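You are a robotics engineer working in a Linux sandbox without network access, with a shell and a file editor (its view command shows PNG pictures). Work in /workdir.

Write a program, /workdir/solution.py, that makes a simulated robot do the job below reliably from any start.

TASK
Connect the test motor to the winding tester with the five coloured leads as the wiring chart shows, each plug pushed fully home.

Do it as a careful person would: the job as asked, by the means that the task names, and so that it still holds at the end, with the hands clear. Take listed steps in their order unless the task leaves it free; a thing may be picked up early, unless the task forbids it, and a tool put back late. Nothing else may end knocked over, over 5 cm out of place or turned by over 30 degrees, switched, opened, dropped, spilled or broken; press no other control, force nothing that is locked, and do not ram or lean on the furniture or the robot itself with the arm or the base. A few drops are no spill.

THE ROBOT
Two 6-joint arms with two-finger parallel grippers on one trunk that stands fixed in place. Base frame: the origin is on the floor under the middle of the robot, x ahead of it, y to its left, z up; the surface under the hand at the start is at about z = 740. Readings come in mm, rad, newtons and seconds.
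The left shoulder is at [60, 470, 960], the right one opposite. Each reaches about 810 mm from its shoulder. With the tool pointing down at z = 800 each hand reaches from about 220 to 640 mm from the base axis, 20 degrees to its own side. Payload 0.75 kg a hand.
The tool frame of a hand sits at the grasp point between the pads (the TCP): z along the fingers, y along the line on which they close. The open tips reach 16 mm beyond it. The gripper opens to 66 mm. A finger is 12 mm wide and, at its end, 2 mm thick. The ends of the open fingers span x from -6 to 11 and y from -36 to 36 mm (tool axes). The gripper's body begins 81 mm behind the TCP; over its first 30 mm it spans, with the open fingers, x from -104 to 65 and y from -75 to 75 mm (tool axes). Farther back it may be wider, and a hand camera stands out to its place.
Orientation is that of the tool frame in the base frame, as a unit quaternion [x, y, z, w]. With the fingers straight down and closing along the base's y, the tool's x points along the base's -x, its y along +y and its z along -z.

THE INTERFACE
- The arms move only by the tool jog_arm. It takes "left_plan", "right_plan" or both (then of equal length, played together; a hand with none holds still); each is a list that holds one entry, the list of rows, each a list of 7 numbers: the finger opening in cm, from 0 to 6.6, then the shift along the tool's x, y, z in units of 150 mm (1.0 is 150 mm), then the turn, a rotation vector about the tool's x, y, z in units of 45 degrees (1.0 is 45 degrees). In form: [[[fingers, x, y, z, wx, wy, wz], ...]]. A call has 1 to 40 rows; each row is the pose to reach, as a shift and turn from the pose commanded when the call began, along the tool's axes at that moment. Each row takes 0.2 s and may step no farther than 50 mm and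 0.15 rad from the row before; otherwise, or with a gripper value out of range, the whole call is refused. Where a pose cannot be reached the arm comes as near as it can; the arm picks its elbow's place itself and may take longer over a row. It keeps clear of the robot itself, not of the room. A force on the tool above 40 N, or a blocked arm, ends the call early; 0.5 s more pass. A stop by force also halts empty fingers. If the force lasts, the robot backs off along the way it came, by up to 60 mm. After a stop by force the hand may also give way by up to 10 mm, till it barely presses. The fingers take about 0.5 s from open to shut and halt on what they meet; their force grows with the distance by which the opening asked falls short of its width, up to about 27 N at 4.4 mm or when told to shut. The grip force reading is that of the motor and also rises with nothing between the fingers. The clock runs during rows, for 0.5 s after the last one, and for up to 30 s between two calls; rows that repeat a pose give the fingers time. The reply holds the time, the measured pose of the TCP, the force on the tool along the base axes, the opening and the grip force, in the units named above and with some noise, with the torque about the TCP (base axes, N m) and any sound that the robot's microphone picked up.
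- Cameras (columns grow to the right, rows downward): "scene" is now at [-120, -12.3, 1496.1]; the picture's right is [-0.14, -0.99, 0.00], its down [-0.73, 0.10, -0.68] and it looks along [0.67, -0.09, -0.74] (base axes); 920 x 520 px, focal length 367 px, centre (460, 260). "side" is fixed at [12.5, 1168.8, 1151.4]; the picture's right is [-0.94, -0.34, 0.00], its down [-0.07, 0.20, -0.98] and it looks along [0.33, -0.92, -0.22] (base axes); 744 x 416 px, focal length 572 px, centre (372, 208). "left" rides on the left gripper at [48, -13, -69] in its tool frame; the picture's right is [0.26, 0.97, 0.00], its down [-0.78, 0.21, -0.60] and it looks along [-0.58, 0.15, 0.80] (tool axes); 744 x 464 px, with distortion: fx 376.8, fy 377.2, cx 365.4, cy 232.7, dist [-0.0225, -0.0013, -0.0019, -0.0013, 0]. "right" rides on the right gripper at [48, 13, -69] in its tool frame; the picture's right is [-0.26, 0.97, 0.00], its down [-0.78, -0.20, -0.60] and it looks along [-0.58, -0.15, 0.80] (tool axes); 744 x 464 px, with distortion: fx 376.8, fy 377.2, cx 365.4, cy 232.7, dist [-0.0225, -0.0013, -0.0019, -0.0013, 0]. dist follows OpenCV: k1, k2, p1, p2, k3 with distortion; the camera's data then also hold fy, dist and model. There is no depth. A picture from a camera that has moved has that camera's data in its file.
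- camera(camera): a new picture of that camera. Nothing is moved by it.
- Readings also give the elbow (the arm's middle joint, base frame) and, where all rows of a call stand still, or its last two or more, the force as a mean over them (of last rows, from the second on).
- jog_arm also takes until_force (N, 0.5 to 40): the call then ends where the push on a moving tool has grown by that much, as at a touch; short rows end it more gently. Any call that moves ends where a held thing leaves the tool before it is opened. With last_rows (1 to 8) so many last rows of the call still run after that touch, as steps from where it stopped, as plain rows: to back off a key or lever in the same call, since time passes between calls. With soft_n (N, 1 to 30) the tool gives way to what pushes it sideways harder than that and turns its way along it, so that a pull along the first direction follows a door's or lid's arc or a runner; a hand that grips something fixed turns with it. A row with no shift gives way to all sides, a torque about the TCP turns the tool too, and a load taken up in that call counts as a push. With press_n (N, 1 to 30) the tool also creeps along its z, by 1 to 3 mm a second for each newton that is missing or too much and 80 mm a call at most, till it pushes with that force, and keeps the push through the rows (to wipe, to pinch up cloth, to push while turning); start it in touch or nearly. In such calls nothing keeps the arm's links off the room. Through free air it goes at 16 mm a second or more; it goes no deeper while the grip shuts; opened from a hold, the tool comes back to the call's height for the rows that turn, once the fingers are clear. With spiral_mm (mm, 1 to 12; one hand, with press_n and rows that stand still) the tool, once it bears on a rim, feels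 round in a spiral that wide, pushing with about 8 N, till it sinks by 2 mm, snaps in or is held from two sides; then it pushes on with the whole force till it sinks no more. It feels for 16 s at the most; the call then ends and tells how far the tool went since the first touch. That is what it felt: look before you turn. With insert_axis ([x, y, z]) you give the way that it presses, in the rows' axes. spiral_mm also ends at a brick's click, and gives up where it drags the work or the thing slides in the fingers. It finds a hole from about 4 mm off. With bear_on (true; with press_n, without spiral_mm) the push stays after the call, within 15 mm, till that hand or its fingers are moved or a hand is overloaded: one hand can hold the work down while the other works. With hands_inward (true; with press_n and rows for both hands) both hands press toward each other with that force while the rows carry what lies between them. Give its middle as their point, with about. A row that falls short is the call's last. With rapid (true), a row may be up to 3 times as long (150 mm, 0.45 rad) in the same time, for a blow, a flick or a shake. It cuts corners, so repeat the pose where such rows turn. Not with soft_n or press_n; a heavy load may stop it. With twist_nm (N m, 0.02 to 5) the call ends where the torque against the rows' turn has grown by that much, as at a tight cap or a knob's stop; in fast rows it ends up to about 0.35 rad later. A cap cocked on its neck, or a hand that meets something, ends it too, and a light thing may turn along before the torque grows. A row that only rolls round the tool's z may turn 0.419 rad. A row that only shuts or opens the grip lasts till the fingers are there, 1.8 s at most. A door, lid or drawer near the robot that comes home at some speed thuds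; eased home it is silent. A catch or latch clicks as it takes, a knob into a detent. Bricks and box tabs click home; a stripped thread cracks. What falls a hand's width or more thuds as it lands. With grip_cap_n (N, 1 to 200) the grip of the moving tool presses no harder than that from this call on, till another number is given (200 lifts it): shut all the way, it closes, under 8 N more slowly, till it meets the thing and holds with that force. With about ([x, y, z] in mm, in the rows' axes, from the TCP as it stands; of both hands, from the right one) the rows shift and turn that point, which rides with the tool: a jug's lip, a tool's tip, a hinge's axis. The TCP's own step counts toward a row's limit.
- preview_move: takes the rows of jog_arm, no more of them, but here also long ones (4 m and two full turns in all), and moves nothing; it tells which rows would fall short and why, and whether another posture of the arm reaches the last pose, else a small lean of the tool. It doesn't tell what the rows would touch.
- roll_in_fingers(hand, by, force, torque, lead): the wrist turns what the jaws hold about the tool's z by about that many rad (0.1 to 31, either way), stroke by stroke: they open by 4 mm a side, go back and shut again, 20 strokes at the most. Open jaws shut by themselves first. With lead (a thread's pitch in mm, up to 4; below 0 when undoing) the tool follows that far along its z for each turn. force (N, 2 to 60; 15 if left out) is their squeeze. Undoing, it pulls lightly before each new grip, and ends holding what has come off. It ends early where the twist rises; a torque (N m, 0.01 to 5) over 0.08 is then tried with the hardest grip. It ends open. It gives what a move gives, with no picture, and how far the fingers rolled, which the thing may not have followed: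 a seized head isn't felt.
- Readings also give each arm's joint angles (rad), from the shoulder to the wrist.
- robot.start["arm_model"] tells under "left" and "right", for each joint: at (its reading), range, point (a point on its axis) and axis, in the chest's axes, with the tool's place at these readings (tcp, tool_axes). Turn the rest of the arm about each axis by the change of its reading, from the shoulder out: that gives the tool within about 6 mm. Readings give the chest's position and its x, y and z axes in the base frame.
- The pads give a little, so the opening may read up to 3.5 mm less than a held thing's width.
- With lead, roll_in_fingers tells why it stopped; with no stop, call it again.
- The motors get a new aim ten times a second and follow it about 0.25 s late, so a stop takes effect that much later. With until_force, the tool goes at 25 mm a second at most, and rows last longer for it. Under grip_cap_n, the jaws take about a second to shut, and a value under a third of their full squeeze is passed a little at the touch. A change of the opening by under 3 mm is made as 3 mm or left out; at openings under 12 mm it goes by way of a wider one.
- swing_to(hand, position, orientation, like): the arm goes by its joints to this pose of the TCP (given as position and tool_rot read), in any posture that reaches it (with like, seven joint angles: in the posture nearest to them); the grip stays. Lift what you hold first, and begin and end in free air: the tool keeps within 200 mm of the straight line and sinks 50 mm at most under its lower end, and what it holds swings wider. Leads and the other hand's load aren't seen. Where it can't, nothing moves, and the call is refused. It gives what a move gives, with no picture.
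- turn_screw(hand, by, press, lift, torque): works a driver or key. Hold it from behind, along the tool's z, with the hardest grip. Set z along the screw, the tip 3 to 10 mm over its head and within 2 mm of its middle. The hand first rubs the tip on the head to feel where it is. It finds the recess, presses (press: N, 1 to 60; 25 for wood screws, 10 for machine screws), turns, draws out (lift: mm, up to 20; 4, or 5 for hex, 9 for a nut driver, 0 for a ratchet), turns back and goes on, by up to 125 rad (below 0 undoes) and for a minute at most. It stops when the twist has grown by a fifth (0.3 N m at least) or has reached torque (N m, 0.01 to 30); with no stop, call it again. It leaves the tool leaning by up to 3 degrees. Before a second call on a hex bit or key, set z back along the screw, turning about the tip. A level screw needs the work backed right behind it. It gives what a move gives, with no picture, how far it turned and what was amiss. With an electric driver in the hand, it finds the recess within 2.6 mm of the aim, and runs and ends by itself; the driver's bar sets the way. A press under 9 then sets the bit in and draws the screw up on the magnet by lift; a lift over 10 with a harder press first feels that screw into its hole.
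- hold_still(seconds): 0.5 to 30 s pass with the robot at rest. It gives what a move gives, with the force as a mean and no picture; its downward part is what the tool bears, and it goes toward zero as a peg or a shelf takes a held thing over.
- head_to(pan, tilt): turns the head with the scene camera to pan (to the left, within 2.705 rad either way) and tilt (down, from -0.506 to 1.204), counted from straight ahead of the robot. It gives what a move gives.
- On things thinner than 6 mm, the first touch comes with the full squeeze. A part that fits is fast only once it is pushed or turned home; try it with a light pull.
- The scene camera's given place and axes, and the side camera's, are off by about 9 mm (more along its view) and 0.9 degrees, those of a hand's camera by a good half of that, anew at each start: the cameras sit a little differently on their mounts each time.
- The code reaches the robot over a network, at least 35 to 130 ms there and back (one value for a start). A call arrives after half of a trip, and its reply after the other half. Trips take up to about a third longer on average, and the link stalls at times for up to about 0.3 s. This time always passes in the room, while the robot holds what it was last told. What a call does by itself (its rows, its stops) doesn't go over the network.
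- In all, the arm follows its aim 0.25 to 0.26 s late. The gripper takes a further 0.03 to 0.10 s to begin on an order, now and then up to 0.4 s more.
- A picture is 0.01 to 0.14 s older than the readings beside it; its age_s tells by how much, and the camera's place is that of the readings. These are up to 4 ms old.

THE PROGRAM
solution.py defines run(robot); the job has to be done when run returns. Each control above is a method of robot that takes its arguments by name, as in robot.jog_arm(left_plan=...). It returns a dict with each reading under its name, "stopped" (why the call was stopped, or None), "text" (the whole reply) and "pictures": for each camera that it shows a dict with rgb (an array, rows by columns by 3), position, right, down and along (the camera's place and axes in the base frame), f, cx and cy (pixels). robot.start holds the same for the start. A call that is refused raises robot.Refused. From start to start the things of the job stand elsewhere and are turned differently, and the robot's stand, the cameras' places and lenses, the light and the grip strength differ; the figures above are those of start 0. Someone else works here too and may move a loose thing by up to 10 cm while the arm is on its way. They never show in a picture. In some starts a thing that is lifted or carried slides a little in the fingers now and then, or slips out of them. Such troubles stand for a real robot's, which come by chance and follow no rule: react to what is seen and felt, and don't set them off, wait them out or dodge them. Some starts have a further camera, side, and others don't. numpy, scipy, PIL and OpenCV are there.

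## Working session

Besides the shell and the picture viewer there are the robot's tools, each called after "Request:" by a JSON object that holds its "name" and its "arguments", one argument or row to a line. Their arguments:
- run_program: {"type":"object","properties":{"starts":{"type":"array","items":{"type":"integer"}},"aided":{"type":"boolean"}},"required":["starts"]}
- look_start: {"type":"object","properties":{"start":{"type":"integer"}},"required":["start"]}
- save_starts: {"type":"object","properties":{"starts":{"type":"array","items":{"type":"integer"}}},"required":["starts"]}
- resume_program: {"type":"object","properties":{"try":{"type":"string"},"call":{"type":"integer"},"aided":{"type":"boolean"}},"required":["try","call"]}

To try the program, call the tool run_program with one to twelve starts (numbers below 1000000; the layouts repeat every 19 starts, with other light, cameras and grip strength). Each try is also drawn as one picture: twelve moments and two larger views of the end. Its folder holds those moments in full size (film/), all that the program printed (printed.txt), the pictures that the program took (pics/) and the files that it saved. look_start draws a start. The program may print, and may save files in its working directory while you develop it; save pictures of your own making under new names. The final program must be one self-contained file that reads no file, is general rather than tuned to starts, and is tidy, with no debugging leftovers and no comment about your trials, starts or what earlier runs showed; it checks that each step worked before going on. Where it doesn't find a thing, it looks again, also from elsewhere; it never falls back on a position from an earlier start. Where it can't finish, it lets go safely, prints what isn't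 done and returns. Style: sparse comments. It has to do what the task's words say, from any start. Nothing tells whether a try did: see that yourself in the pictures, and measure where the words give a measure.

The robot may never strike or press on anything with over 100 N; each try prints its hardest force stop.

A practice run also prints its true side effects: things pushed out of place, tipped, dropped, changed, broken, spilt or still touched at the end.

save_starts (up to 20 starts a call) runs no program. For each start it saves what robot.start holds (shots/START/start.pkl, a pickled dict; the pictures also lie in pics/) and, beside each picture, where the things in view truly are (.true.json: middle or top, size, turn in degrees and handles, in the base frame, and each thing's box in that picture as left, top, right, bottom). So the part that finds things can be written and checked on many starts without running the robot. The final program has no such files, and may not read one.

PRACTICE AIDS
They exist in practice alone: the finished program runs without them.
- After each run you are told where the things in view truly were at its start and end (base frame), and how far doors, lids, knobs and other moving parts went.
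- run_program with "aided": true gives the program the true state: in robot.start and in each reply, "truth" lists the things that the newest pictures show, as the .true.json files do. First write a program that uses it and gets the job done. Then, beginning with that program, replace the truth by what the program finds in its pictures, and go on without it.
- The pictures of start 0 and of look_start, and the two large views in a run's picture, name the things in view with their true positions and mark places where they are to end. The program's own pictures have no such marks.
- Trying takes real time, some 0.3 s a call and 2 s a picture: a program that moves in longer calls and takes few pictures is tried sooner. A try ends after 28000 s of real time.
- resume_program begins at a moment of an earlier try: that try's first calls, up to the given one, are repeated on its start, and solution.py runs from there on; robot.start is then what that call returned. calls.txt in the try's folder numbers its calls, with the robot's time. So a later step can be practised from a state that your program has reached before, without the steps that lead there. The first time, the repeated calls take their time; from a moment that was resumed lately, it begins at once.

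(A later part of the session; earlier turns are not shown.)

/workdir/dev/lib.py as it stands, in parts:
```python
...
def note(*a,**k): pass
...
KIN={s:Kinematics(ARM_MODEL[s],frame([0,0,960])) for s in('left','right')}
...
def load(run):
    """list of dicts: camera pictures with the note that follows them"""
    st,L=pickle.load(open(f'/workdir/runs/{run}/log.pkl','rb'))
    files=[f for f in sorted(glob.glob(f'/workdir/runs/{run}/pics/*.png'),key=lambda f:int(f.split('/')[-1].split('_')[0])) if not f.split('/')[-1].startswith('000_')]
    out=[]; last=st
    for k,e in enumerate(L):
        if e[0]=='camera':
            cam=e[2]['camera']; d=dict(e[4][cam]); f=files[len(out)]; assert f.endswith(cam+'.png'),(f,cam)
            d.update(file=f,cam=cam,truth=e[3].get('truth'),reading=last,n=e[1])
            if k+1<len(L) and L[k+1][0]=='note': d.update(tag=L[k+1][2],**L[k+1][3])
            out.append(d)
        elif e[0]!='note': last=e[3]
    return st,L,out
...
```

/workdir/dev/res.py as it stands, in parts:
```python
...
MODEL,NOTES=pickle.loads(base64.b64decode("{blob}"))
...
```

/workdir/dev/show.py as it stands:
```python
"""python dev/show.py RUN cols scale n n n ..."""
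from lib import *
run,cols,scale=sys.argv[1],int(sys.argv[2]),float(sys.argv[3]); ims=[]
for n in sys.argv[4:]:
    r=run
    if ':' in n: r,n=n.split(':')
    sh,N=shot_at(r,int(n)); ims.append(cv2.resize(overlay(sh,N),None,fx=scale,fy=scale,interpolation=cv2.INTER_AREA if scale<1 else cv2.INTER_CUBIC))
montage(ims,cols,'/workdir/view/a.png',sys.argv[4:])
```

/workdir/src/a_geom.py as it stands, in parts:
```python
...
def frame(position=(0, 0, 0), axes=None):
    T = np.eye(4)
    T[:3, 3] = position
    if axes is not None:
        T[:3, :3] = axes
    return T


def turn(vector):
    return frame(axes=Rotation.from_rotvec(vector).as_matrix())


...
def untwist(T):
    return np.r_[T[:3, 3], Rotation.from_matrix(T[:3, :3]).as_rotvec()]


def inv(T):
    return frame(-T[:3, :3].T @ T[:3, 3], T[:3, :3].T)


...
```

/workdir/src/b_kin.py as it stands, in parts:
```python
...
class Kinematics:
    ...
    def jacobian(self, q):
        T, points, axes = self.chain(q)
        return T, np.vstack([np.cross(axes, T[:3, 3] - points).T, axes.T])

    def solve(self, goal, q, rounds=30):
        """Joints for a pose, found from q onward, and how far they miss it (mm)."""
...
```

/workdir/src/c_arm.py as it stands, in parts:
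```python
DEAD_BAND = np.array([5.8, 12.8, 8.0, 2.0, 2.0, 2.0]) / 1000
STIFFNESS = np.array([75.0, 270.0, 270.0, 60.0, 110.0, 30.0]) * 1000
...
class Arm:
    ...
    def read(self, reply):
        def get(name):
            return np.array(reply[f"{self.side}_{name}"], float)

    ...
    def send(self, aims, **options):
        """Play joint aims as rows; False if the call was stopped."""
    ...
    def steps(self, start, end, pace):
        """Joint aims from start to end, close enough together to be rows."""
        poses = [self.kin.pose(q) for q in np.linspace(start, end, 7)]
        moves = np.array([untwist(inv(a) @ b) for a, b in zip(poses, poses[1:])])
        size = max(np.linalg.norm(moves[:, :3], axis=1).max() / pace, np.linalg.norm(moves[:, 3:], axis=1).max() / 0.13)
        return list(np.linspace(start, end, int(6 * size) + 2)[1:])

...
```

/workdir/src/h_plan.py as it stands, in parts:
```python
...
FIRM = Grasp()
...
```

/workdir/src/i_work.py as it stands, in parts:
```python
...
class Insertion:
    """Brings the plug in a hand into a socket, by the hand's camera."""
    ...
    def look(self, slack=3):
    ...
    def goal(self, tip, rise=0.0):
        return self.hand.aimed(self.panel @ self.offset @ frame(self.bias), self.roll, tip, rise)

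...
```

```bash
cd /workdir && cat > dev/p1.py <<'EOF'
MODE=1
def windup(I,tip,force,spin):
    arm,axis=I.arm,I.panel[:3,0]
    S=I.panel@I.offset@frame([8,0,0])
    q=arm.kin.solve(S@turn(spin)@inv(S)@I.goal(tip),arm.q)[0]
    pose,J=arm.kin.jacobian(q)
    way=np.linalg.lstsq(J,np.r_[axis,0,0,0],rcond=None)[0]
    torque=J.T@np.r_[axis,np.cross(pose[:3,:3]@I.hand.held[:3,3],axis)]*force
    return q+arm.sag+DEAD_BAND*np.tanh(8*way/np.abs(way).max())+torque/STIFFNESS
def probe(robot,hands,N):
    h=hands[0]; I=Insertion(h,'green','E'); I.panel=N['aim']['panel']; I.roll=N['view']['roll']; I.look(); arm=h.arm
    spins={1:[(6,0,0),(-6,0,0),(6,0,0),(-6,0,0)],2:[(0,2,0),(0,-2,0),(0,2,0),(0,-2,0)],3:[(0,0,1.5),(0,0,-1.5),(0,0,1.5),(0,0,-1.5)]}[MODE]
    for F in (9,10.5,12,13.5,15,16.5,18):
        rows=[]; a=arm.aim
        for s in [(0,0,0)]+spins+[(0,0,0)]:
            b=windup(I,I.tip[0]+2,F,np.radians(s)); rows+=arm.steps(a,b,12)+[b]; a=b
        arm.send(rows); heard=arm.reply.get('heard')
        note(h,'press',force=float(F),lag=np.linalg.norm(arm.kin.pose(arm.aim)[:3,3]-arm.pose[:3,3]))
        I.look()
        print(F,heard,I.tip,arm.force,arm.reply['stopped'],np.degrees(untwist(FIRM.pose@h.held)[3:]))
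        if heard: break
EOF
python dev/res.py 015_start0 527 dev/p1.py
```

```text
state of call 527
```

Request:
{"name": "resume_program", "arguments": {
  "try": "015_start0",
  "call": 527
}}

```text
start 0: the program ran to its end; ended at 448 s after 8 calls; force stops 0; side effects: wt green lead a is still touched; picture: runs/016_start0/film.png
truly, at the start (base frame, mm): red test lead middle [371.0, -21.0, 743.0]; red plug middle [370.0, 300.0, 747.0], turned 0.0 degrees; red plug middle [373.0, -341.0, 747.0], turned 0.0 degrees; yellow test lead middle [284.0, -42.0, 743.0]; yellow plug middle [303.0, 278.0, 747.0], turned -4.0 degrees; yellow plug middle [264.0, -362.0, 747.0], turned -4.0 degrees; blue test lead middle [429.0, -3.0, 743.0]; blue plug middle [443.0, 317.0, 747.0], turned -2.0 degrees; blue plug middle [416.0, -323.0, 747.0], turned -2.0 degrees; black test lead middle [489.0, -63.0, 743.0]; black plug middle [477.0, 257.0, 747.0], turned 2.0 degrees; black plug middle [500.0, -384.0, 747.0], turned 2.0 degrees; green test lead middle [329.0, 46.0, 743.0]; green plug middle [329.0, 367.0, 747.0], turned 0.0 degrees; green plug middle [328.0, -274.0, 747.0], turned 0.0 degrees; test motor middle [636.0, -187.0, 810.0], turned -95.0 degrees
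truly, at the end (base frame, mm): red test lead middle [379.0, 32.0, 756.0]; red plug middle [519.0, 220.0, 782.0], turned -84.0 degrees; red plug middle [536.0, -138.0, 782.0], turned 85.0 degrees; yellow test lead middle [283.0, -42.0, 743.0]; yellow plug middle [303.0, 278.0, 747.0], turned -4.0 degrees; yellow plug middle [264.0, -362.0, 747.0], turned -4.0 degrees; blue test lead middle [383.0, -33.0, 757.0]; blue plug middle [527.0, 140.0, 782.0], turned -84.0 degrees; blue plug middle [529.0, -218.0, 782.0], turned -95.0 degrees; black test lead middle [383.0, -69.0, 755.0]; black plug middle [532.0, 100.0, 782.0], turned -84.0 degrees; black plug middle [525.0, -258.0, 782.0], turned 85.0 degrees; green test lead middle [324.0, -8.0, 752.0]; green plug middle [536.0, 61.0, 782.0], turned -84.0 degrees; green plug middle [324.0, -262.0, 747.0], turned 11.0 degrees; winding tester middle [626.0, 151.0, 802.0], turned -84.0 degrees
9 None [13.3 -0.1 -0.8] [-15.2   2.6   2. ] None [0.8 0.7 0. ]
10.5 None [14.2 -0.1 -0.9] [-17.2   2.4   2.9] None [ 1.5 -0.   0.1]
12 snap [19.1 -0.1 -1.3] [-12.   -1.3  -1.6] None [17.   0.3 -0. ]
```

```bash
cd /workdir && sed -i 's/^MODE=1/MODE=2/' dev/p1.py && python dev/res.py 015_start0 527 dev/p1.py; cd dev; python show.py 016_start0 2 0.8 6 8
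```

```text
state of call 527
```

Request:
{"name": "resume_program", "arguments": {
  "try": "015_start0",
  "call": 527
}}

```text
start 0: the program ran to its end; ended at 443 s after 6 calls; force stops 0; side effects: wt green lead a is still touched; picture: runs/017_start0/film.png
truly, at the start (base frame, mm): red test lead middle [371.0, -21.0, 743.0]; red plug middle [370.0, 300.0, 747.0], turned 0.0 degrees; red plug middle [373.0, -341.0, 747.0], turned 0.0 degrees; yellow test lead middle [284.0, -42.0, 743.0]; yellow plug middle [303.0, 278.0, 747.0], turned -4.0 degrees; yellow plug middle [264.0, -362.0, 747.0], turned -4.0 degrees; blue test lead middle [429.0, -3.0, 743.0]; blue plug middle [443.0, 317.0, 747.0], turned -2.0 degrees; blue plug middle [416.0, -323.0, 747.0], turned -2.0 degrees; black test lead middle [489.0, -63.0, 743.0]; black plug middle [477.0, 257.0, 747.0], turned 2.0 degrees; black plug middle [500.0, -384.0, 747.0], turned 2.0 degrees; green test lead middle [329.0, 46.0, 743.0]; green plug middle [329.0, 367.0, 747.0], turned 0.0 degrees; green plug middle [328.0, -274.0, 747.0], turned 0.0 degrees; test motor middle [636.0, -187.0, 810.0], turned -95.0 degrees
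truly, at the end (base frame, mm): red test lead middle [379.0, 32.0, 756.0]; red plug middle [519.0, 220.0, 782.0], turned -84.0 degrees; red plug middle [536.0, -138.0, 782.0], turned 85.0 degrees; yellow test lead middle [283.0, -42.0, 743.0]; yellow plug middle [303.0, 278.0, 747.0], turned -4.0 degrees; yellow plug middle [264.0, -362.0, 747.0], turned -4.0 degrees; blue test lead middle [383.0, -33.0, 757.0]; blue plug middle [527.0, 140.0, 782.0], turned -84.0 degrees; blue plug middle [529.0, -218.0, 782.0], turned -95.0 degrees; black test lead middle [383.0, -69.0, 755.0]; black plug middle [532.0, 100.0, 782.0], turned -84.0 degrees; black plug middle [525.0, -258.0, 782.0], turned 85.0 degrees; green test lead middle [324.0, -9.0, 751.0]; green plug middle [536.0, 61.0, 781.0], turned -84.0 degrees; green plug middle [324.0, -262.0, 747.0], turned 11.0 degrees; winding tester middle [626.0, 151.0, 802.0], turned -84.0 degrees
9 None [13.7 -0.1 -0.9] [-11.6   3.    1.5] None [0.5 1.8 0.4]
10.5 snap [19.3 -0.2 -0.1] [-12.7   1.9   5.5] None [-0.3  2.1  0.2]
```

View /workdir/view/a.png

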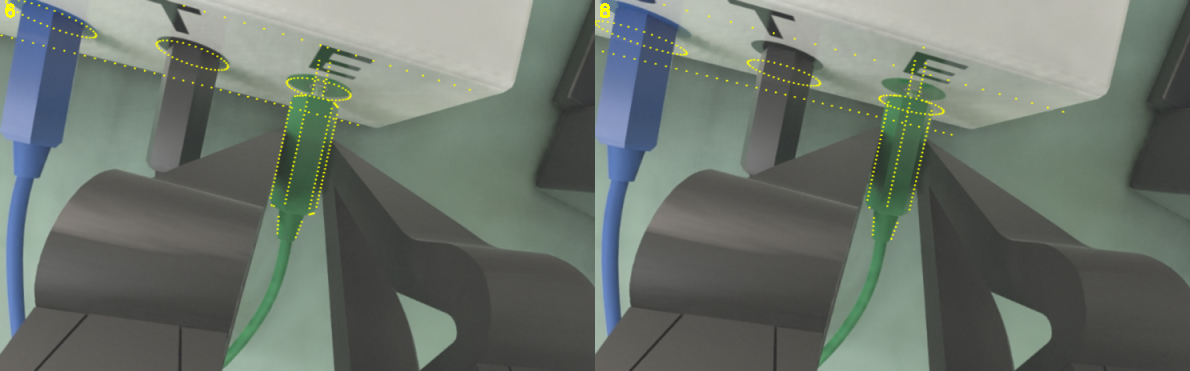

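```bash
cd /workdir && ls runs/016_start0/pics | head -20; cat runs/016_start0/notes.txt runs/017_start0/notes.txt; sed -i 's/^MODE=2/MODE=3/' dev/p1.py && python dev/res.py 015_start0 527 dev/p1.py
```

```text
572_left.json
572_left.png
574_left.json
574_left.png
576_left.json
576_left.png
578_left.json
578_left.png
580_left.json
580_left.png
2 l feel green 0.74/78 [ 2.2  0.  -1. ] [1. 1. 0.] gap 14.6
2 l aim 0.83/74 [12.3 -0.1 -1.1] E
3 l press force 9.00 lag 44.44 F [-15.   3.   2.]
4 l feel green 0.75/79 [ 2.2 -0.  -0.8] [1. 1. 0.] gap 14.6
4 l aim 0.92/79 [13.3 -0.1 -0.8] E
5 l press force 10.50 lag 50.39 F [-17.   2.   3.]
6 l feel green 0.74/78 [ 2.  -0.1 -0.8] [ 1. -0.  0.] gap 14.6
6 l aim 0.91/79 [14.2 -0.1 -0.9] E
7    !! snap None
7 l press force 12.00 lag 53.62 F [-12.  -1.  -2.]
8 l feel green 0.68/52 [ 1.8 -0.2 -0.1] [17.  0. -0.] gap 13.9
8 l aim 0.79/42 [19.1 -0.1 -1.3] E
2 l feel green 0.75/80 [ 2.2  0.  -1. ] [1. 1. 0.] gap 14.6
2 l aim 0.83/74 [12.2 -0.  -1.1] E
3 l press force 9.00 lag 43.77 F [-12.   3.   2.]
4 l feel green 0.75/79 [ 1.8  0.1 -1. ] [1. 2. 0.] gap 14.6
4 l aim 0.87/71 [13.7 -0.1 -0.9] E
5    !! snap None
5 l press force 10.50 lag 47.93 F [-13.   2.   6.]
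6 l feel green 0.64/67 [ 3.3  0.1 -0.5] [-0.  2.  0.] gap 14.6
6 l aim 0.85/67 [19.3 -0.2 -0.1] E
state of call 527
```

Request:
{"name": "resume_program", "arguments": {
  "try": "015_start0",
  "call": 527
}}

```text
start 0: the program ran to its end; ended at 456 s after 14 calls; force stops 0; side effects: wt green lead a is still touched; picture: runs/018_start0/film.png
truly, at the start (base frame, mm): red test lead middle [371.0, -21.0, 743.0]; red plug middle [370.0, 300.0, 747.0], turned 0.0 degrees; red plug middle [373.0, -341.0, 747.0], turned 0.0 degrees; yellow test lead middle [284.0, -42.0, 743.0]; yellow plug middle [303.0, 278.0, 747.0], turned -4.0 degrees; yellow plug middle [264.0, -362.0, 747.0], turned -4.0 degrees; blue test lead middle [429.0, -3.0, 743.0]; blue plug middle [443.0, 317.0, 747.0], turned -2.0 degrees; blue plug middle [416.0, -323.0, 747.0], turned -2.0 degrees; black test lead middle [489.0, -63.0, 743.0]; black plug middle [477.0, 257.0, 747.0], turned 2.0 degrees; black plug middle [500.0, -384.0, 747.0], turned 2.0 degrees; green test lead middle [329.0, 46.0, 743.0]; green plug middle [329.0, 367.0, 747.0], turned 0.0 degrees; green plug middle [328.0, -274.0, 747.0], turned 0.0 degrees; test motor middle [636.0, -187.0, 810.0], turned -95.0 degrees
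truly, at the end (base frame, mm): red test lead middle [379.0, 32.0, 756.0]; red plug middle [519.0, 220.0, 782.0], turned -84.0 degrees; red plug middle [536.0, -138.0, 782.0], turned 85.0 degrees; yellow test lead middle [283.0, -42.0, 743.0]; yellow plug middle [303.0, 278.0, 747.0], turned -4.0 degrees; yellow plug middle [264.0, -362.0, 747.0], turned -4.0 degrees; blue test lead middle [383.0, -33.0, 757.0]; blue plug middle [527.0, 140.0, 782.0], turned -84.0 degrees; blue plug middle [529.0, -218.0, 782.0], turned -95.0 degrees; black test lead middle [383.0, -69.0, 755.0]; black plug middle [532.0, 100.0, 782.0], turned -84.0 degrees; black plug middle [525.0, -258.0, 782.0], turned 85.0 degrees; green test lead middle [324.0, -9.0, 751.0]; green plug middle [536.0, 61.0, 781.0], turned -84.0 degrees; green plug middle [324.0, -262.0, 747.0], turned 11.0 degrees; winding tester middle [626.0, 151.0, 802.0], turned -84.0 degrees
9 None [12.7 -0.1 -1.3] [-13.4   2.8   2.2] None [1.1 1.2 0.2]
10.5 None [12.9 -0.1 -1.5] [-14.3   1.5   1.4] None [1.6 0.9 0.4]
12 None [13.1 -0.2 -1.7] [-16.7   1.1   3.9] None [1.8 0.9 0.5]
13.5 None [13.4 -0.2 -2.1] [-19.6   1.1   5.7] None [2.4 0.8 0.9]
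15 None [13.7 -0.2 -2.3] [-20.1  -1.1   3.7] None [3.9 0.5 0.7]
16.5 snap [18.9 -0.2 -0.6] [-17.   -0.9  -1. ] None [3.9 1.3 0.2]
```

```bash
cd /workdir && python - <<'EOF'
s=open('dev/lib.py').read()
s=s.replace("""if not f.split('/')[-1].startswith('000_')]
    d=dict(cams[k][4][cam]""","""if not f.split('/')[-1].startswith('000_')]
    files=files[-len(cams):]
    d=dict(cams[k][4][cam]""")
open('dev/lib.py','w').write(s)
EOF
cat > dev/p1.py <<'EOF'
MODE=4
def windup(I,tip,force,spin):
    arm,axis=I.arm,I.panel[:3,0]
    S=I.panel@I.offset@frame([8,0,0])
    q=arm.kin.solve(S@turn(np.radians(spin[:3]))@inv(S)@I.goal(tip),arm.q)[0]
    pose,J=arm.kin.jacobian(q)
    way=np.linalg.lstsq(J,np.r_[axis,0,0,0],rcond=None)[0]
    f=I.panel[:3,:3]@[force,0,spin[3]]
    torque=J.T@np.r_[f,np.cross(pose[:3,:3]@I.hand.held[:3,3],f)]
    return q+arm.sag+DEAD_BAND*np.tanh(8*way/np.abs(way).max())+torque/STIFFNESS
def probe(robot,hands,N):
    h=hands[0]; I=Insertion(h,'green','E'); I.panel=N['aim']['panel']; I.roll=N['view']['roll']; I.look(); arm=h.arm
    spins={4:[(0,0,0,0),(0,0,0,2),(0,0,0,4),(0,0,0,6),(0,0,0,3),(0,0,0,0),(0,0,0,-2)],5:[(0,0,0,0),(0,2,0,0),(0,0,0,0),(0,-2,0,0)]}[MODE]
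    for F in (7,8.5,10,11.5,13,15):
        for s in spins:
            b=windup(I,I.tip[0]+2,F,np.array(s,float)); arm.send(arm.steps(arm.aim,b,12)+[b]); heard=arm.reply.get('heard')
            I.look()
            X=inv(I.panel@I.offset)@arm.pose@h.held
            print(F,s,heard or '',I.tip,arm.force.round(),arm.reply['stopped'] or '',np.degrees(untwist(FIRM.pose@h.held)[3:]),np.degrees(X[1:3,0]))
            if heard: return
EOF
python dev/res.py 015_start0 527 dev/p1.py
```

```text
state of call 527
```

Request:
{"name": "resume_program", "arguments": {
  "try": "015_start0",
  "call": 527
}}

```text
start 0: the program ran to its end; ended at 487 s after 86 calls; force stops 0; side effects: wt green lead a is still touched; picture: runs/019_start0/film.png
truly, at the start (base frame, mm): red test lead middle [371.0, -21.0, 743.0]; red plug middle [370.0, 300.0, 747.0], turned 0.0 degrees; red plug middle [373.0, -341.0, 747.0], turned 0.0 degrees; yellow test lead middle [284.0, -42.0, 743.0]; yellow plug middle [303.0, 278.0, 747.0], turned -4.0 degrees; yellow plug middle [264.0, -362.0, 747.0], turned -4.0 degrees; blue test lead middle [429.0, -3.0, 743.0]; blue plug middle [443.0, 317.0, 747.0], turned -2.0 degrees; blue plug middle [416.0, -323.0, 747.0], turned -2.0 degrees; black test lead middle [489.0, -63.0, 743.0]; black plug middle [477.0, 257.0, 747.0], turned 2.0 degrees; black plug middle [500.0, -384.0, 747.0], turned 2.0 degrees; green test lead middle [329.0, 46.0, 743.0]; green plug middle [329.0, 367.0, 747.0], turned 0.0 degrees; green plug middle [328.0, -274.0, 747.0], turned 0.0 degrees; test motor middle [636.0, -187.0, 810.0], turned -95.0 degrees
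truly, at the end (base frame, mm): red test lead middle [379.0, 32.0, 756.0]; red plug middle [519.0, 220.0, 782.0], turned -84.0 degrees; red plug middle [536.0, -138.0, 782.0], turned 85.0 degrees; yellow test lead middle [283.0, -42.0, 743.0]; yellow plug middle [303.0, 278.0, 747.0], turned -4.0 degrees; yellow plug middle [264.0, -362.0, 747.0], turned -4.0 degrees; blue test lead middle [383.0, -33.0, 757.0]; blue plug middle [527.0, 140.0, 782.0], turned -84.0 degrees; blue plug middle [529.0, -218.0, 782.0], turned -95.0 degrees; black test lead middle [383.0, -69.0, 755.0]; black plug middle [532.0, 100.0, 782.0], turned -84.0 degrees; black plug middle [525.0, -258.0, 782.0], turned 85.0 degrees; green test lead middle [322.0, -8.0, 751.0]; green plug middle [531.0, 60.0, 781.0], turned -83.0 degrees; green plug middle [324.0, -262.0, 747.0], turned 11.0 degrees; winding tester middle [626.0, 151.0, 802.0], turned -84.0 degrees
12.5 -0.1 -1.2] [-16.   0.   0.]  [0.9 1.5 0.1] [ 0.3 -0.4]
8.5 (0, 0, 0, 3)  [12.5 -0.1 -1.2] [-16.  -0.   6.]  [1.  1.6 0.1] [ 0.3 -0.1]
8.5 (0, 0, 0, 0)  [12.5 -0.1 -1.1] [-12.   1.   5.]  [1.  1.6 0.1] [ 0.3 -0.2]
8.5 (0, 0, 0, -2)  [12.5 -0.1 -1.1] [-15.   3.   6.]  [1.  1.6 0.1] [ 0.3 -0.2]
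10 (0, 0, 0, 0)  [12.5 -0.1 -1.1] [-17.   5.   4.]  [1.  1.6 0.1] [ 0.2 -0.2]
10 (0, 0, 0, 2)  [12.5 -0.1 -1.1] [-18.   4.   1.]  [1.  1.6 0. ] [ 0.2 -0.3]
10 (0, 0, 0, 4)  [12.5 -0.1 -1.1] [-15.   1.   1.]  [1.1 1.6 0. ] [ 0.2 -0.4]
10 (0, 0, 0, 6)  [12.5 -0.  -1.1] [-15.  -0.   0.]  [1.1 1.6 0.1] [ 0.3 -0.3]
10 (0, 0, 0, 3)  [12.5 -0.1 -1. ] [-15.  -1.   4.]  [1.  1.6 0.1] [ 0.3 -0.3]
10 (0, 0, 0, 0)  [12.5 -0.1 -1.1] [-17.   4.   4.]  [1.  1.7 0.1] [ 0.3 -0.3]
10 (0, 0, 0, -2)  [12.5 -0.  -1.1] [-14.  -1.   7.]  [1.1 1.7 0. ] [ 0.4 -0.3]
11.5 (0, 0, 0, 0)  [12.5 -0.1 -1.1] [-18.   3.   7.]  [1.1 1.8 0.1] [ 0.3 -0.3]
11.5 (0, 0, 0, 2)  [12.5 -0.1 -1.1] [-16.   1.   3.]  [1.  1.8 0.1] [ 0.3 -0.4]
11.5 (0, 0, 0, 4)  [12.5 -0.1 -1.1] [-18.  -3.   6.]  [1.1 1.8 0.1] [ 0.3 -0.2]
11.5 (0, 0, 0, 6)  [12.5 -0.  -1.1] [-19.   3.   1.]  [1.1 1.9 0.1] [ 0.3 -0.3]
11.5 (0, 0, 0, 3)  [12.5 -0.1 -1.1] [-18.   1.   4.]  [1.1 1.9 0.1] [ 0.2 -0.3]
11.5 (0, 0, 0, 0)  [12.5 -0.1 -1.1] [-20.   3.   6.]  [1.1 1.9 0.1] [ 0.3 -0.3]
11.5 (0, 0, 0, -2)  [12.5 -0.  -1. ] [-16.  -1.   8.]  [1.2 1.8 0.1] [ 0.3 -0.2]
13 (0, 0, 0, 0)  [12.6 -0.  -1.1] [-18.   0.   7.]  [1.  1.8 0.2] [ 0.3 -0.1]
13 (0, 0, 0, 2)  [12.6 -0.1 -1.1] [-20.   4.   5.]  [1.  1.8 0.3] [ 0.1 -0.2]
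13 (0, 0, 0, 4)  [12.6 -0.1 -1.1] [-17.  -0.   3.]  [1.  1.7 0.3] [ 0.1 -0.2]
13 (0, 0, 0, 6)  [12.6 -0.1 -1.1] [-20.   2.   1.]  [1.  1.7 0.3] [ 0.1 -0.2]
13 (0, 0, 0, 3)  [12.6 -0.1 -1.1] [-20.  -0.   6.]  [1.1 1.7 0.3] [ 0.1 -0.1]
13 (0, 0, 0, 0)  [12.6 -0.1 -1.1] [-18.   0.   5.]  [1.  1.7 0.3] [ 0.1 -0.1]
13 (0, 0, 0, -2)  [12.6 -0.1 -1.1] [-19.   1.   6.]  [1.1 1.7 0.3] [ 0.1 -0.1]
15 (0, 0, 0, 0)  [12.6 -0.1 -1.1] [-22.   3.   5.]  [1.  1.6 0.2] [ 0.1 -0.2]
15 (0, 0, 0, 2)  [12.6 -0.1 -1.1] [-21.   3.   1.]  [1.1 1.6 0.2] [ 0.1 -0.2]
15 (0, 0, 0, 4)  [12.7 -0.1 -1.1] [-23.   4.   0.]  [0.9 1.6 0.1] [-0.  -0.2]
15 (0, 0, 0, 6)  [12.7 -0.1 -1.1] [-22.   2.  -0.]  [0.9 1.6 0.1] [-0.  -0.2]
15 (0, 0, 0, 3)  [12.8 -0.1 -1.1] [-20.  -1.   2.]  [1.  1.6 0.1] [ 0.1 -0.2]
15 (0, 0, 0, 0)  [12.8 -0.1 -1.1] [-20.   1.   5.]  [0.9 1.6 0.1] [ 0.1 -0.2]
15 (0, 0, 0, -2)  [12.8 -0.1 -1.1] [-19.  -1.   8.]  [1.  1.7 0. ] [ 0.1 -0.2]
```

```bash
cd /workdir && sed -i 's/^MODE=4/MODE=5/' dev/p1.py && python dev/res.py 015_start0 527 dev/p1.py
```

```text
state of call 527
```

Request:
{"name": "resume_program", "arguments": {
  "try": "015_start0",
  "call": 527
}}

```text
start 0: the program ran to its end; ended at 450 s after 24 calls; force stops 0; side effects: wt green lead a is still touched; picture: runs/020_start0/film.png
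truly, at the start (base frame, mm): red test lead middle [371.0, -21.0, 743.0]; red plug middle [370.0, 300.0, 747.0], turned 0.0 degrees; red plug middle [373.0, -341.0, 747.0], turned 0.0 degrees; yellow test lead middle [284.0, -42.0, 743.0]; yellow plug middle [303.0, 278.0, 747.0], turned -4.0 degrees; yellow plug middle [264.0, -362.0, 747.0], turned -4.0 degrees; blue test lead middle [429.0, -3.0, 743.0]; blue plug middle [443.0, 317.0, 747.0], turned -2.0 degrees; blue plug middle [416.0, -323.0, 747.0], turned -2.0 degrees; black test lead middle [489.0, -63.0, 743.0]; black plug middle [477.0, 257.0, 747.0], turned 2.0 degrees; black plug middle [500.0, -384.0, 747.0], turned 2.0 degrees; green test lead middle [329.0, 46.0, 743.0]; green plug middle [329.0, 367.0, 747.0], turned 0.0 degrees; green plug middle [328.0, -274.0, 747.0], turned 0.0 degrees; test motor middle [636.0, -187.0, 810.0], turned -95.0 degrees
truly, at the end (base frame, mm): red test lead middle [379.0, 32.0, 756.0]; red plug middle [519.0, 220.0, 782.0], turned -84.0 degrees; red plug middle [536.0, -138.0, 782.0], turned 85.0 degrees; yellow test lead middle [283.0, -42.0, 743.0]; yellow plug middle [303.0, 278.0, 747.0], turned -4.0 degrees; yellow plug middle [264.0, -362.0, 747.0], turned -4.0 degrees; blue test lead middle [383.0, -33.0, 757.0]; blue plug middle [527.0, 140.0, 782.0], turned -84.0 degrees; blue plug middle [529.0, -218.0, 782.0], turned -95.0 degrees; black test lead middle [383.0, -69.0, 755.0]; black plug middle [532.0, 100.0, 782.0], turned -84.0 degrees; black plug middle [525.0, -258.0, 782.0], turned 85.0 degrees; green test lead middle [324.0, -9.0, 751.0]; green plug middle [536.0, 60.0, 781.0], turned -84.0 degrees; green plug middle [324.0, -262.0, 747.0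], turned 11.0 degrees; winding tester middle [626.0, 151.0, 802.0], turned -84.0 degrees
7 (0, 0, 0, 0)  [12.3 -0.1 -1.1] [-13.   3.   4.]  [1.1 1.4 0. ] [ 0.1 -0.6]
7 (0, 2, 0, 0)  [12.5 -0.1 -1.5] [-13.   5.   4.]  [ 1.   1.8 -0.1] [-0.1 -2.7]
7 (0, 0, 0, 0)  [13.2 -0.1 -1.2] [-11.   0.   2.]  [ 0.9  1.7 -0.1] [ 0.5 -0.6]
7 (0, -2, 0, 0)  [13.1  0.1 -0.2] [-13.  -1.   7.]  [0.8 2.1 0.1] [0.8 1.2]
8.5 (0, 0, 0, 0)  [13.2  0.  -0.8] [-16.   6.   8.]  [0.6 2.2 0.3] [ 0.4 -0. ]
8.5 (0, 2, 0, 0)  [13.3 -0.3 -2.1] [-15.   5.   8.]  [-0.2  2.1  0.3] [-0.2 -1.8]
8.5 (0, 0, 0, 0)  [13.3 -0.1 -1.3] [-15.  -1.   8.]  [-0.2  1.8  0.2] [ 0.2 -0.2]
8.5 (0, -2, 0, 0)  [13.2  0.  -0.3] [-16.   1.   4.]  [-0.1  2.  -0.1] [0.4 1. ]
10 (0, 0, 0, 0)  [13.2  0.  -0.7] [-18.   5.   7.]  [-0.3  2.   0.3] [0.3 0.2]
10 (0, 2, 0, 0)  [13.4 -0.1 -0.9] [-16.   4.   3.]  [-0.3  1.9  0.3] [-0.2 -1.9]
10 (0, 0, 0, 0) snap [19.  -0.1 -0.2] [-10.  -3.  -0.]  [-0.4  2.1  0.1] [-0.2 -0.8]
```

```bash
cd /workdir
cat > dev/a2.py <<'EOF'
from lib import *
np.set_printoptions(precision=1,suppress=True,linewidth=200)
st,L=pickle.load(open(f'/workdir/runs/015_start0/log.pkl','rb'))
for e in L:
    if 534<=e[1]<=545:
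        if e[0]=='jog_arm':
            r=e[3]; print(e[1],'rows',len(e[2]['left_plan'][0]),np.array(e[2]['left_plan'][0][-1])*[10,150,150,150,45,45,45],r['left_position'],np.array(r['left_joint angles'])*1000,r['left_wrist_force'],r['left_finger_gap'],r['stopped'])
        elif e[0]=='note': print('   ',e[2],'aim',e[3]['aim']*1000,KIN['left'].pose(e[3]['aim'])[:3,3],'sag',e[3]['sag']*1000)
st,L=pickle.load(open(f'/workdir/runs/012_start0/log.pkl','rb'))
for k,e in enumerate(L):
    if e[0]=='jog_arm' and e[3]['stopped']:
        for f in L[k-6:k+3]:
            if f[0]=='note' and 'aim' in f[3]: print(f[1],f[2],(f[3]['aim']-f[3]['q'])*1000, np.linalg.norm(KIN['left'].pose(f[3]['aim'])[:3,3]-KIN['left'].pose(f[3]['q'])[:3,3]))
            if f[0]=='jog_arm': print(f[1],np.array(f[2]['left_plan'][0][-1])*[10,150,150,150,45,45,45],f[3]['left_position'],f[3]['stopped'])
EOF
cd dev && python a2.py; sed -n 534,542p ../runs/015_start0/calls.txt | cut -c1-250
```

```text
534 rows 2 [ 0.   6.5 -5.3  3.2  0.3  0.1 -0.5] [518.4, 52.6, 790.9] [  892.   956.     0.  1056.  -658.   883. -1782.] [-19.7, -1.4, 2.5] 14.6 None
    press aim [  778.4   941.4  1027.8  -695.3   874.3 -1789.6] [574.9  99.9 813.8] sag [ -0.  -19.8  -9.4  -1.2   0.2  -0.8]
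    feel aim [  778.4   941.4  1027.8  -695.3   874.3 -1789.6] [574.9  99.9 813.8] sag [ -0.  -19.8  -9.4  -1.2   0.2  -0.8]
    aim aim [  778.4   941.4  1027.8  -695.3   874.3 -1789.6] [574.9  99.9 813.8] sag [ -0.  -19.8  -9.4  -1.2   0.2  -0.8]
536 rows 2 [ 0.   6.2 -5.   2.9  0.4  0.6 -0.6] [518.8, 52.7, 791.0] [  890.   956.     0.  1056.  -658.   883. -1782.] [-19.6, -2.9, 0.7] 14.6 None
    press aim [  767.5   940.8  1028.9  -709.7   872.1 -1779. ] [580.5 106.1 815.2] sag [ -0.  -19.8  -9.4  -1.2   0.2  -0.8]
    feel aim [  767.5   940.8  1028.9  -709.7   872.1 -1779. ] [580.5 106.1 815.2] sag [ -0.  -19.8  -9.4  -1.2   0.2  -0.8]
    aim aim [  767.5   940.8  1028.9  -709.7   872.1 -1779. ] [580.5 106.1 815.2] sag [ -0.  -19.8  -9.4  -1.2   0.2  -0.8]
538 rows 2 [ 0.   6.7 -5.2  2.9  0.3 -0.2 -0.4] [522.7, 53.1, 791.7] [  885.   963.     0.  1044.  -656.   883. -1794.] [0.5, -1.0, 0.0] 14.6 stopped in row 2 (left hand): the arm was blocked; the commanded pose is now the measured one
    press aim [  885.4   962.5  1042.9  -656.5   882.7 -1794.6] [522.6  52.7 791.9] sag [ -0.  -19.8  -9.4  -1.2   0.2  -0.8]
539 rows 2 [  0.    8.6   8.  -19.4  -1.8   0.9  -0.8] [522.3, 53.3, 791.9] [  885.   956.     0.  1056.  -658.   869. -1792.] [10.5, -9.0, -8.9] 14.6 None
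540 rows 4 [  0.  -20.9   1.  -14.   -0.    0.    0.2] [512.7, 54.2, 801.3] [  899.   902.     0.  1140.  -702.   838. -1719.] [19.8, -14.2, -10.5] 13.0 None
    feel aim [  937.2   874.2  1153.5  -690.2   860.3 -1709.7] [494.5  41.1 812.1] sag [ 29.7 -17.7   4.2   4.    9.5   2.7]
    aim aim [  937.2   874.2  1153.5  -690.2   860.3 -1709.7] [494.5  41.1 812.1] sag [ 29.7 -17.7   4.2   4.    9.5   2.7]
534 440.2 s jog_arm
535 440.2 s camera
536 441.4 s jog_arm
537 441.4 s camera
538 443.1 s jog_arm
539 444.1 s jog_arm
540 445.5 s jog_arm
541 445.5 s cameraTraceback (most recent call last):
  File "/workdir/dev/a2.py", line 14, in <module>
    if f[0]=='jog_arm': print(f[1],np.array(f[2]['left_plan'][0][-1])*[10,150,150,150,45,45,45],f[3]['left_position'],f[3]['stopped'])
                                            ~~~~^^^^^^^^^^^^^
KeyError: 'left_plan'
```

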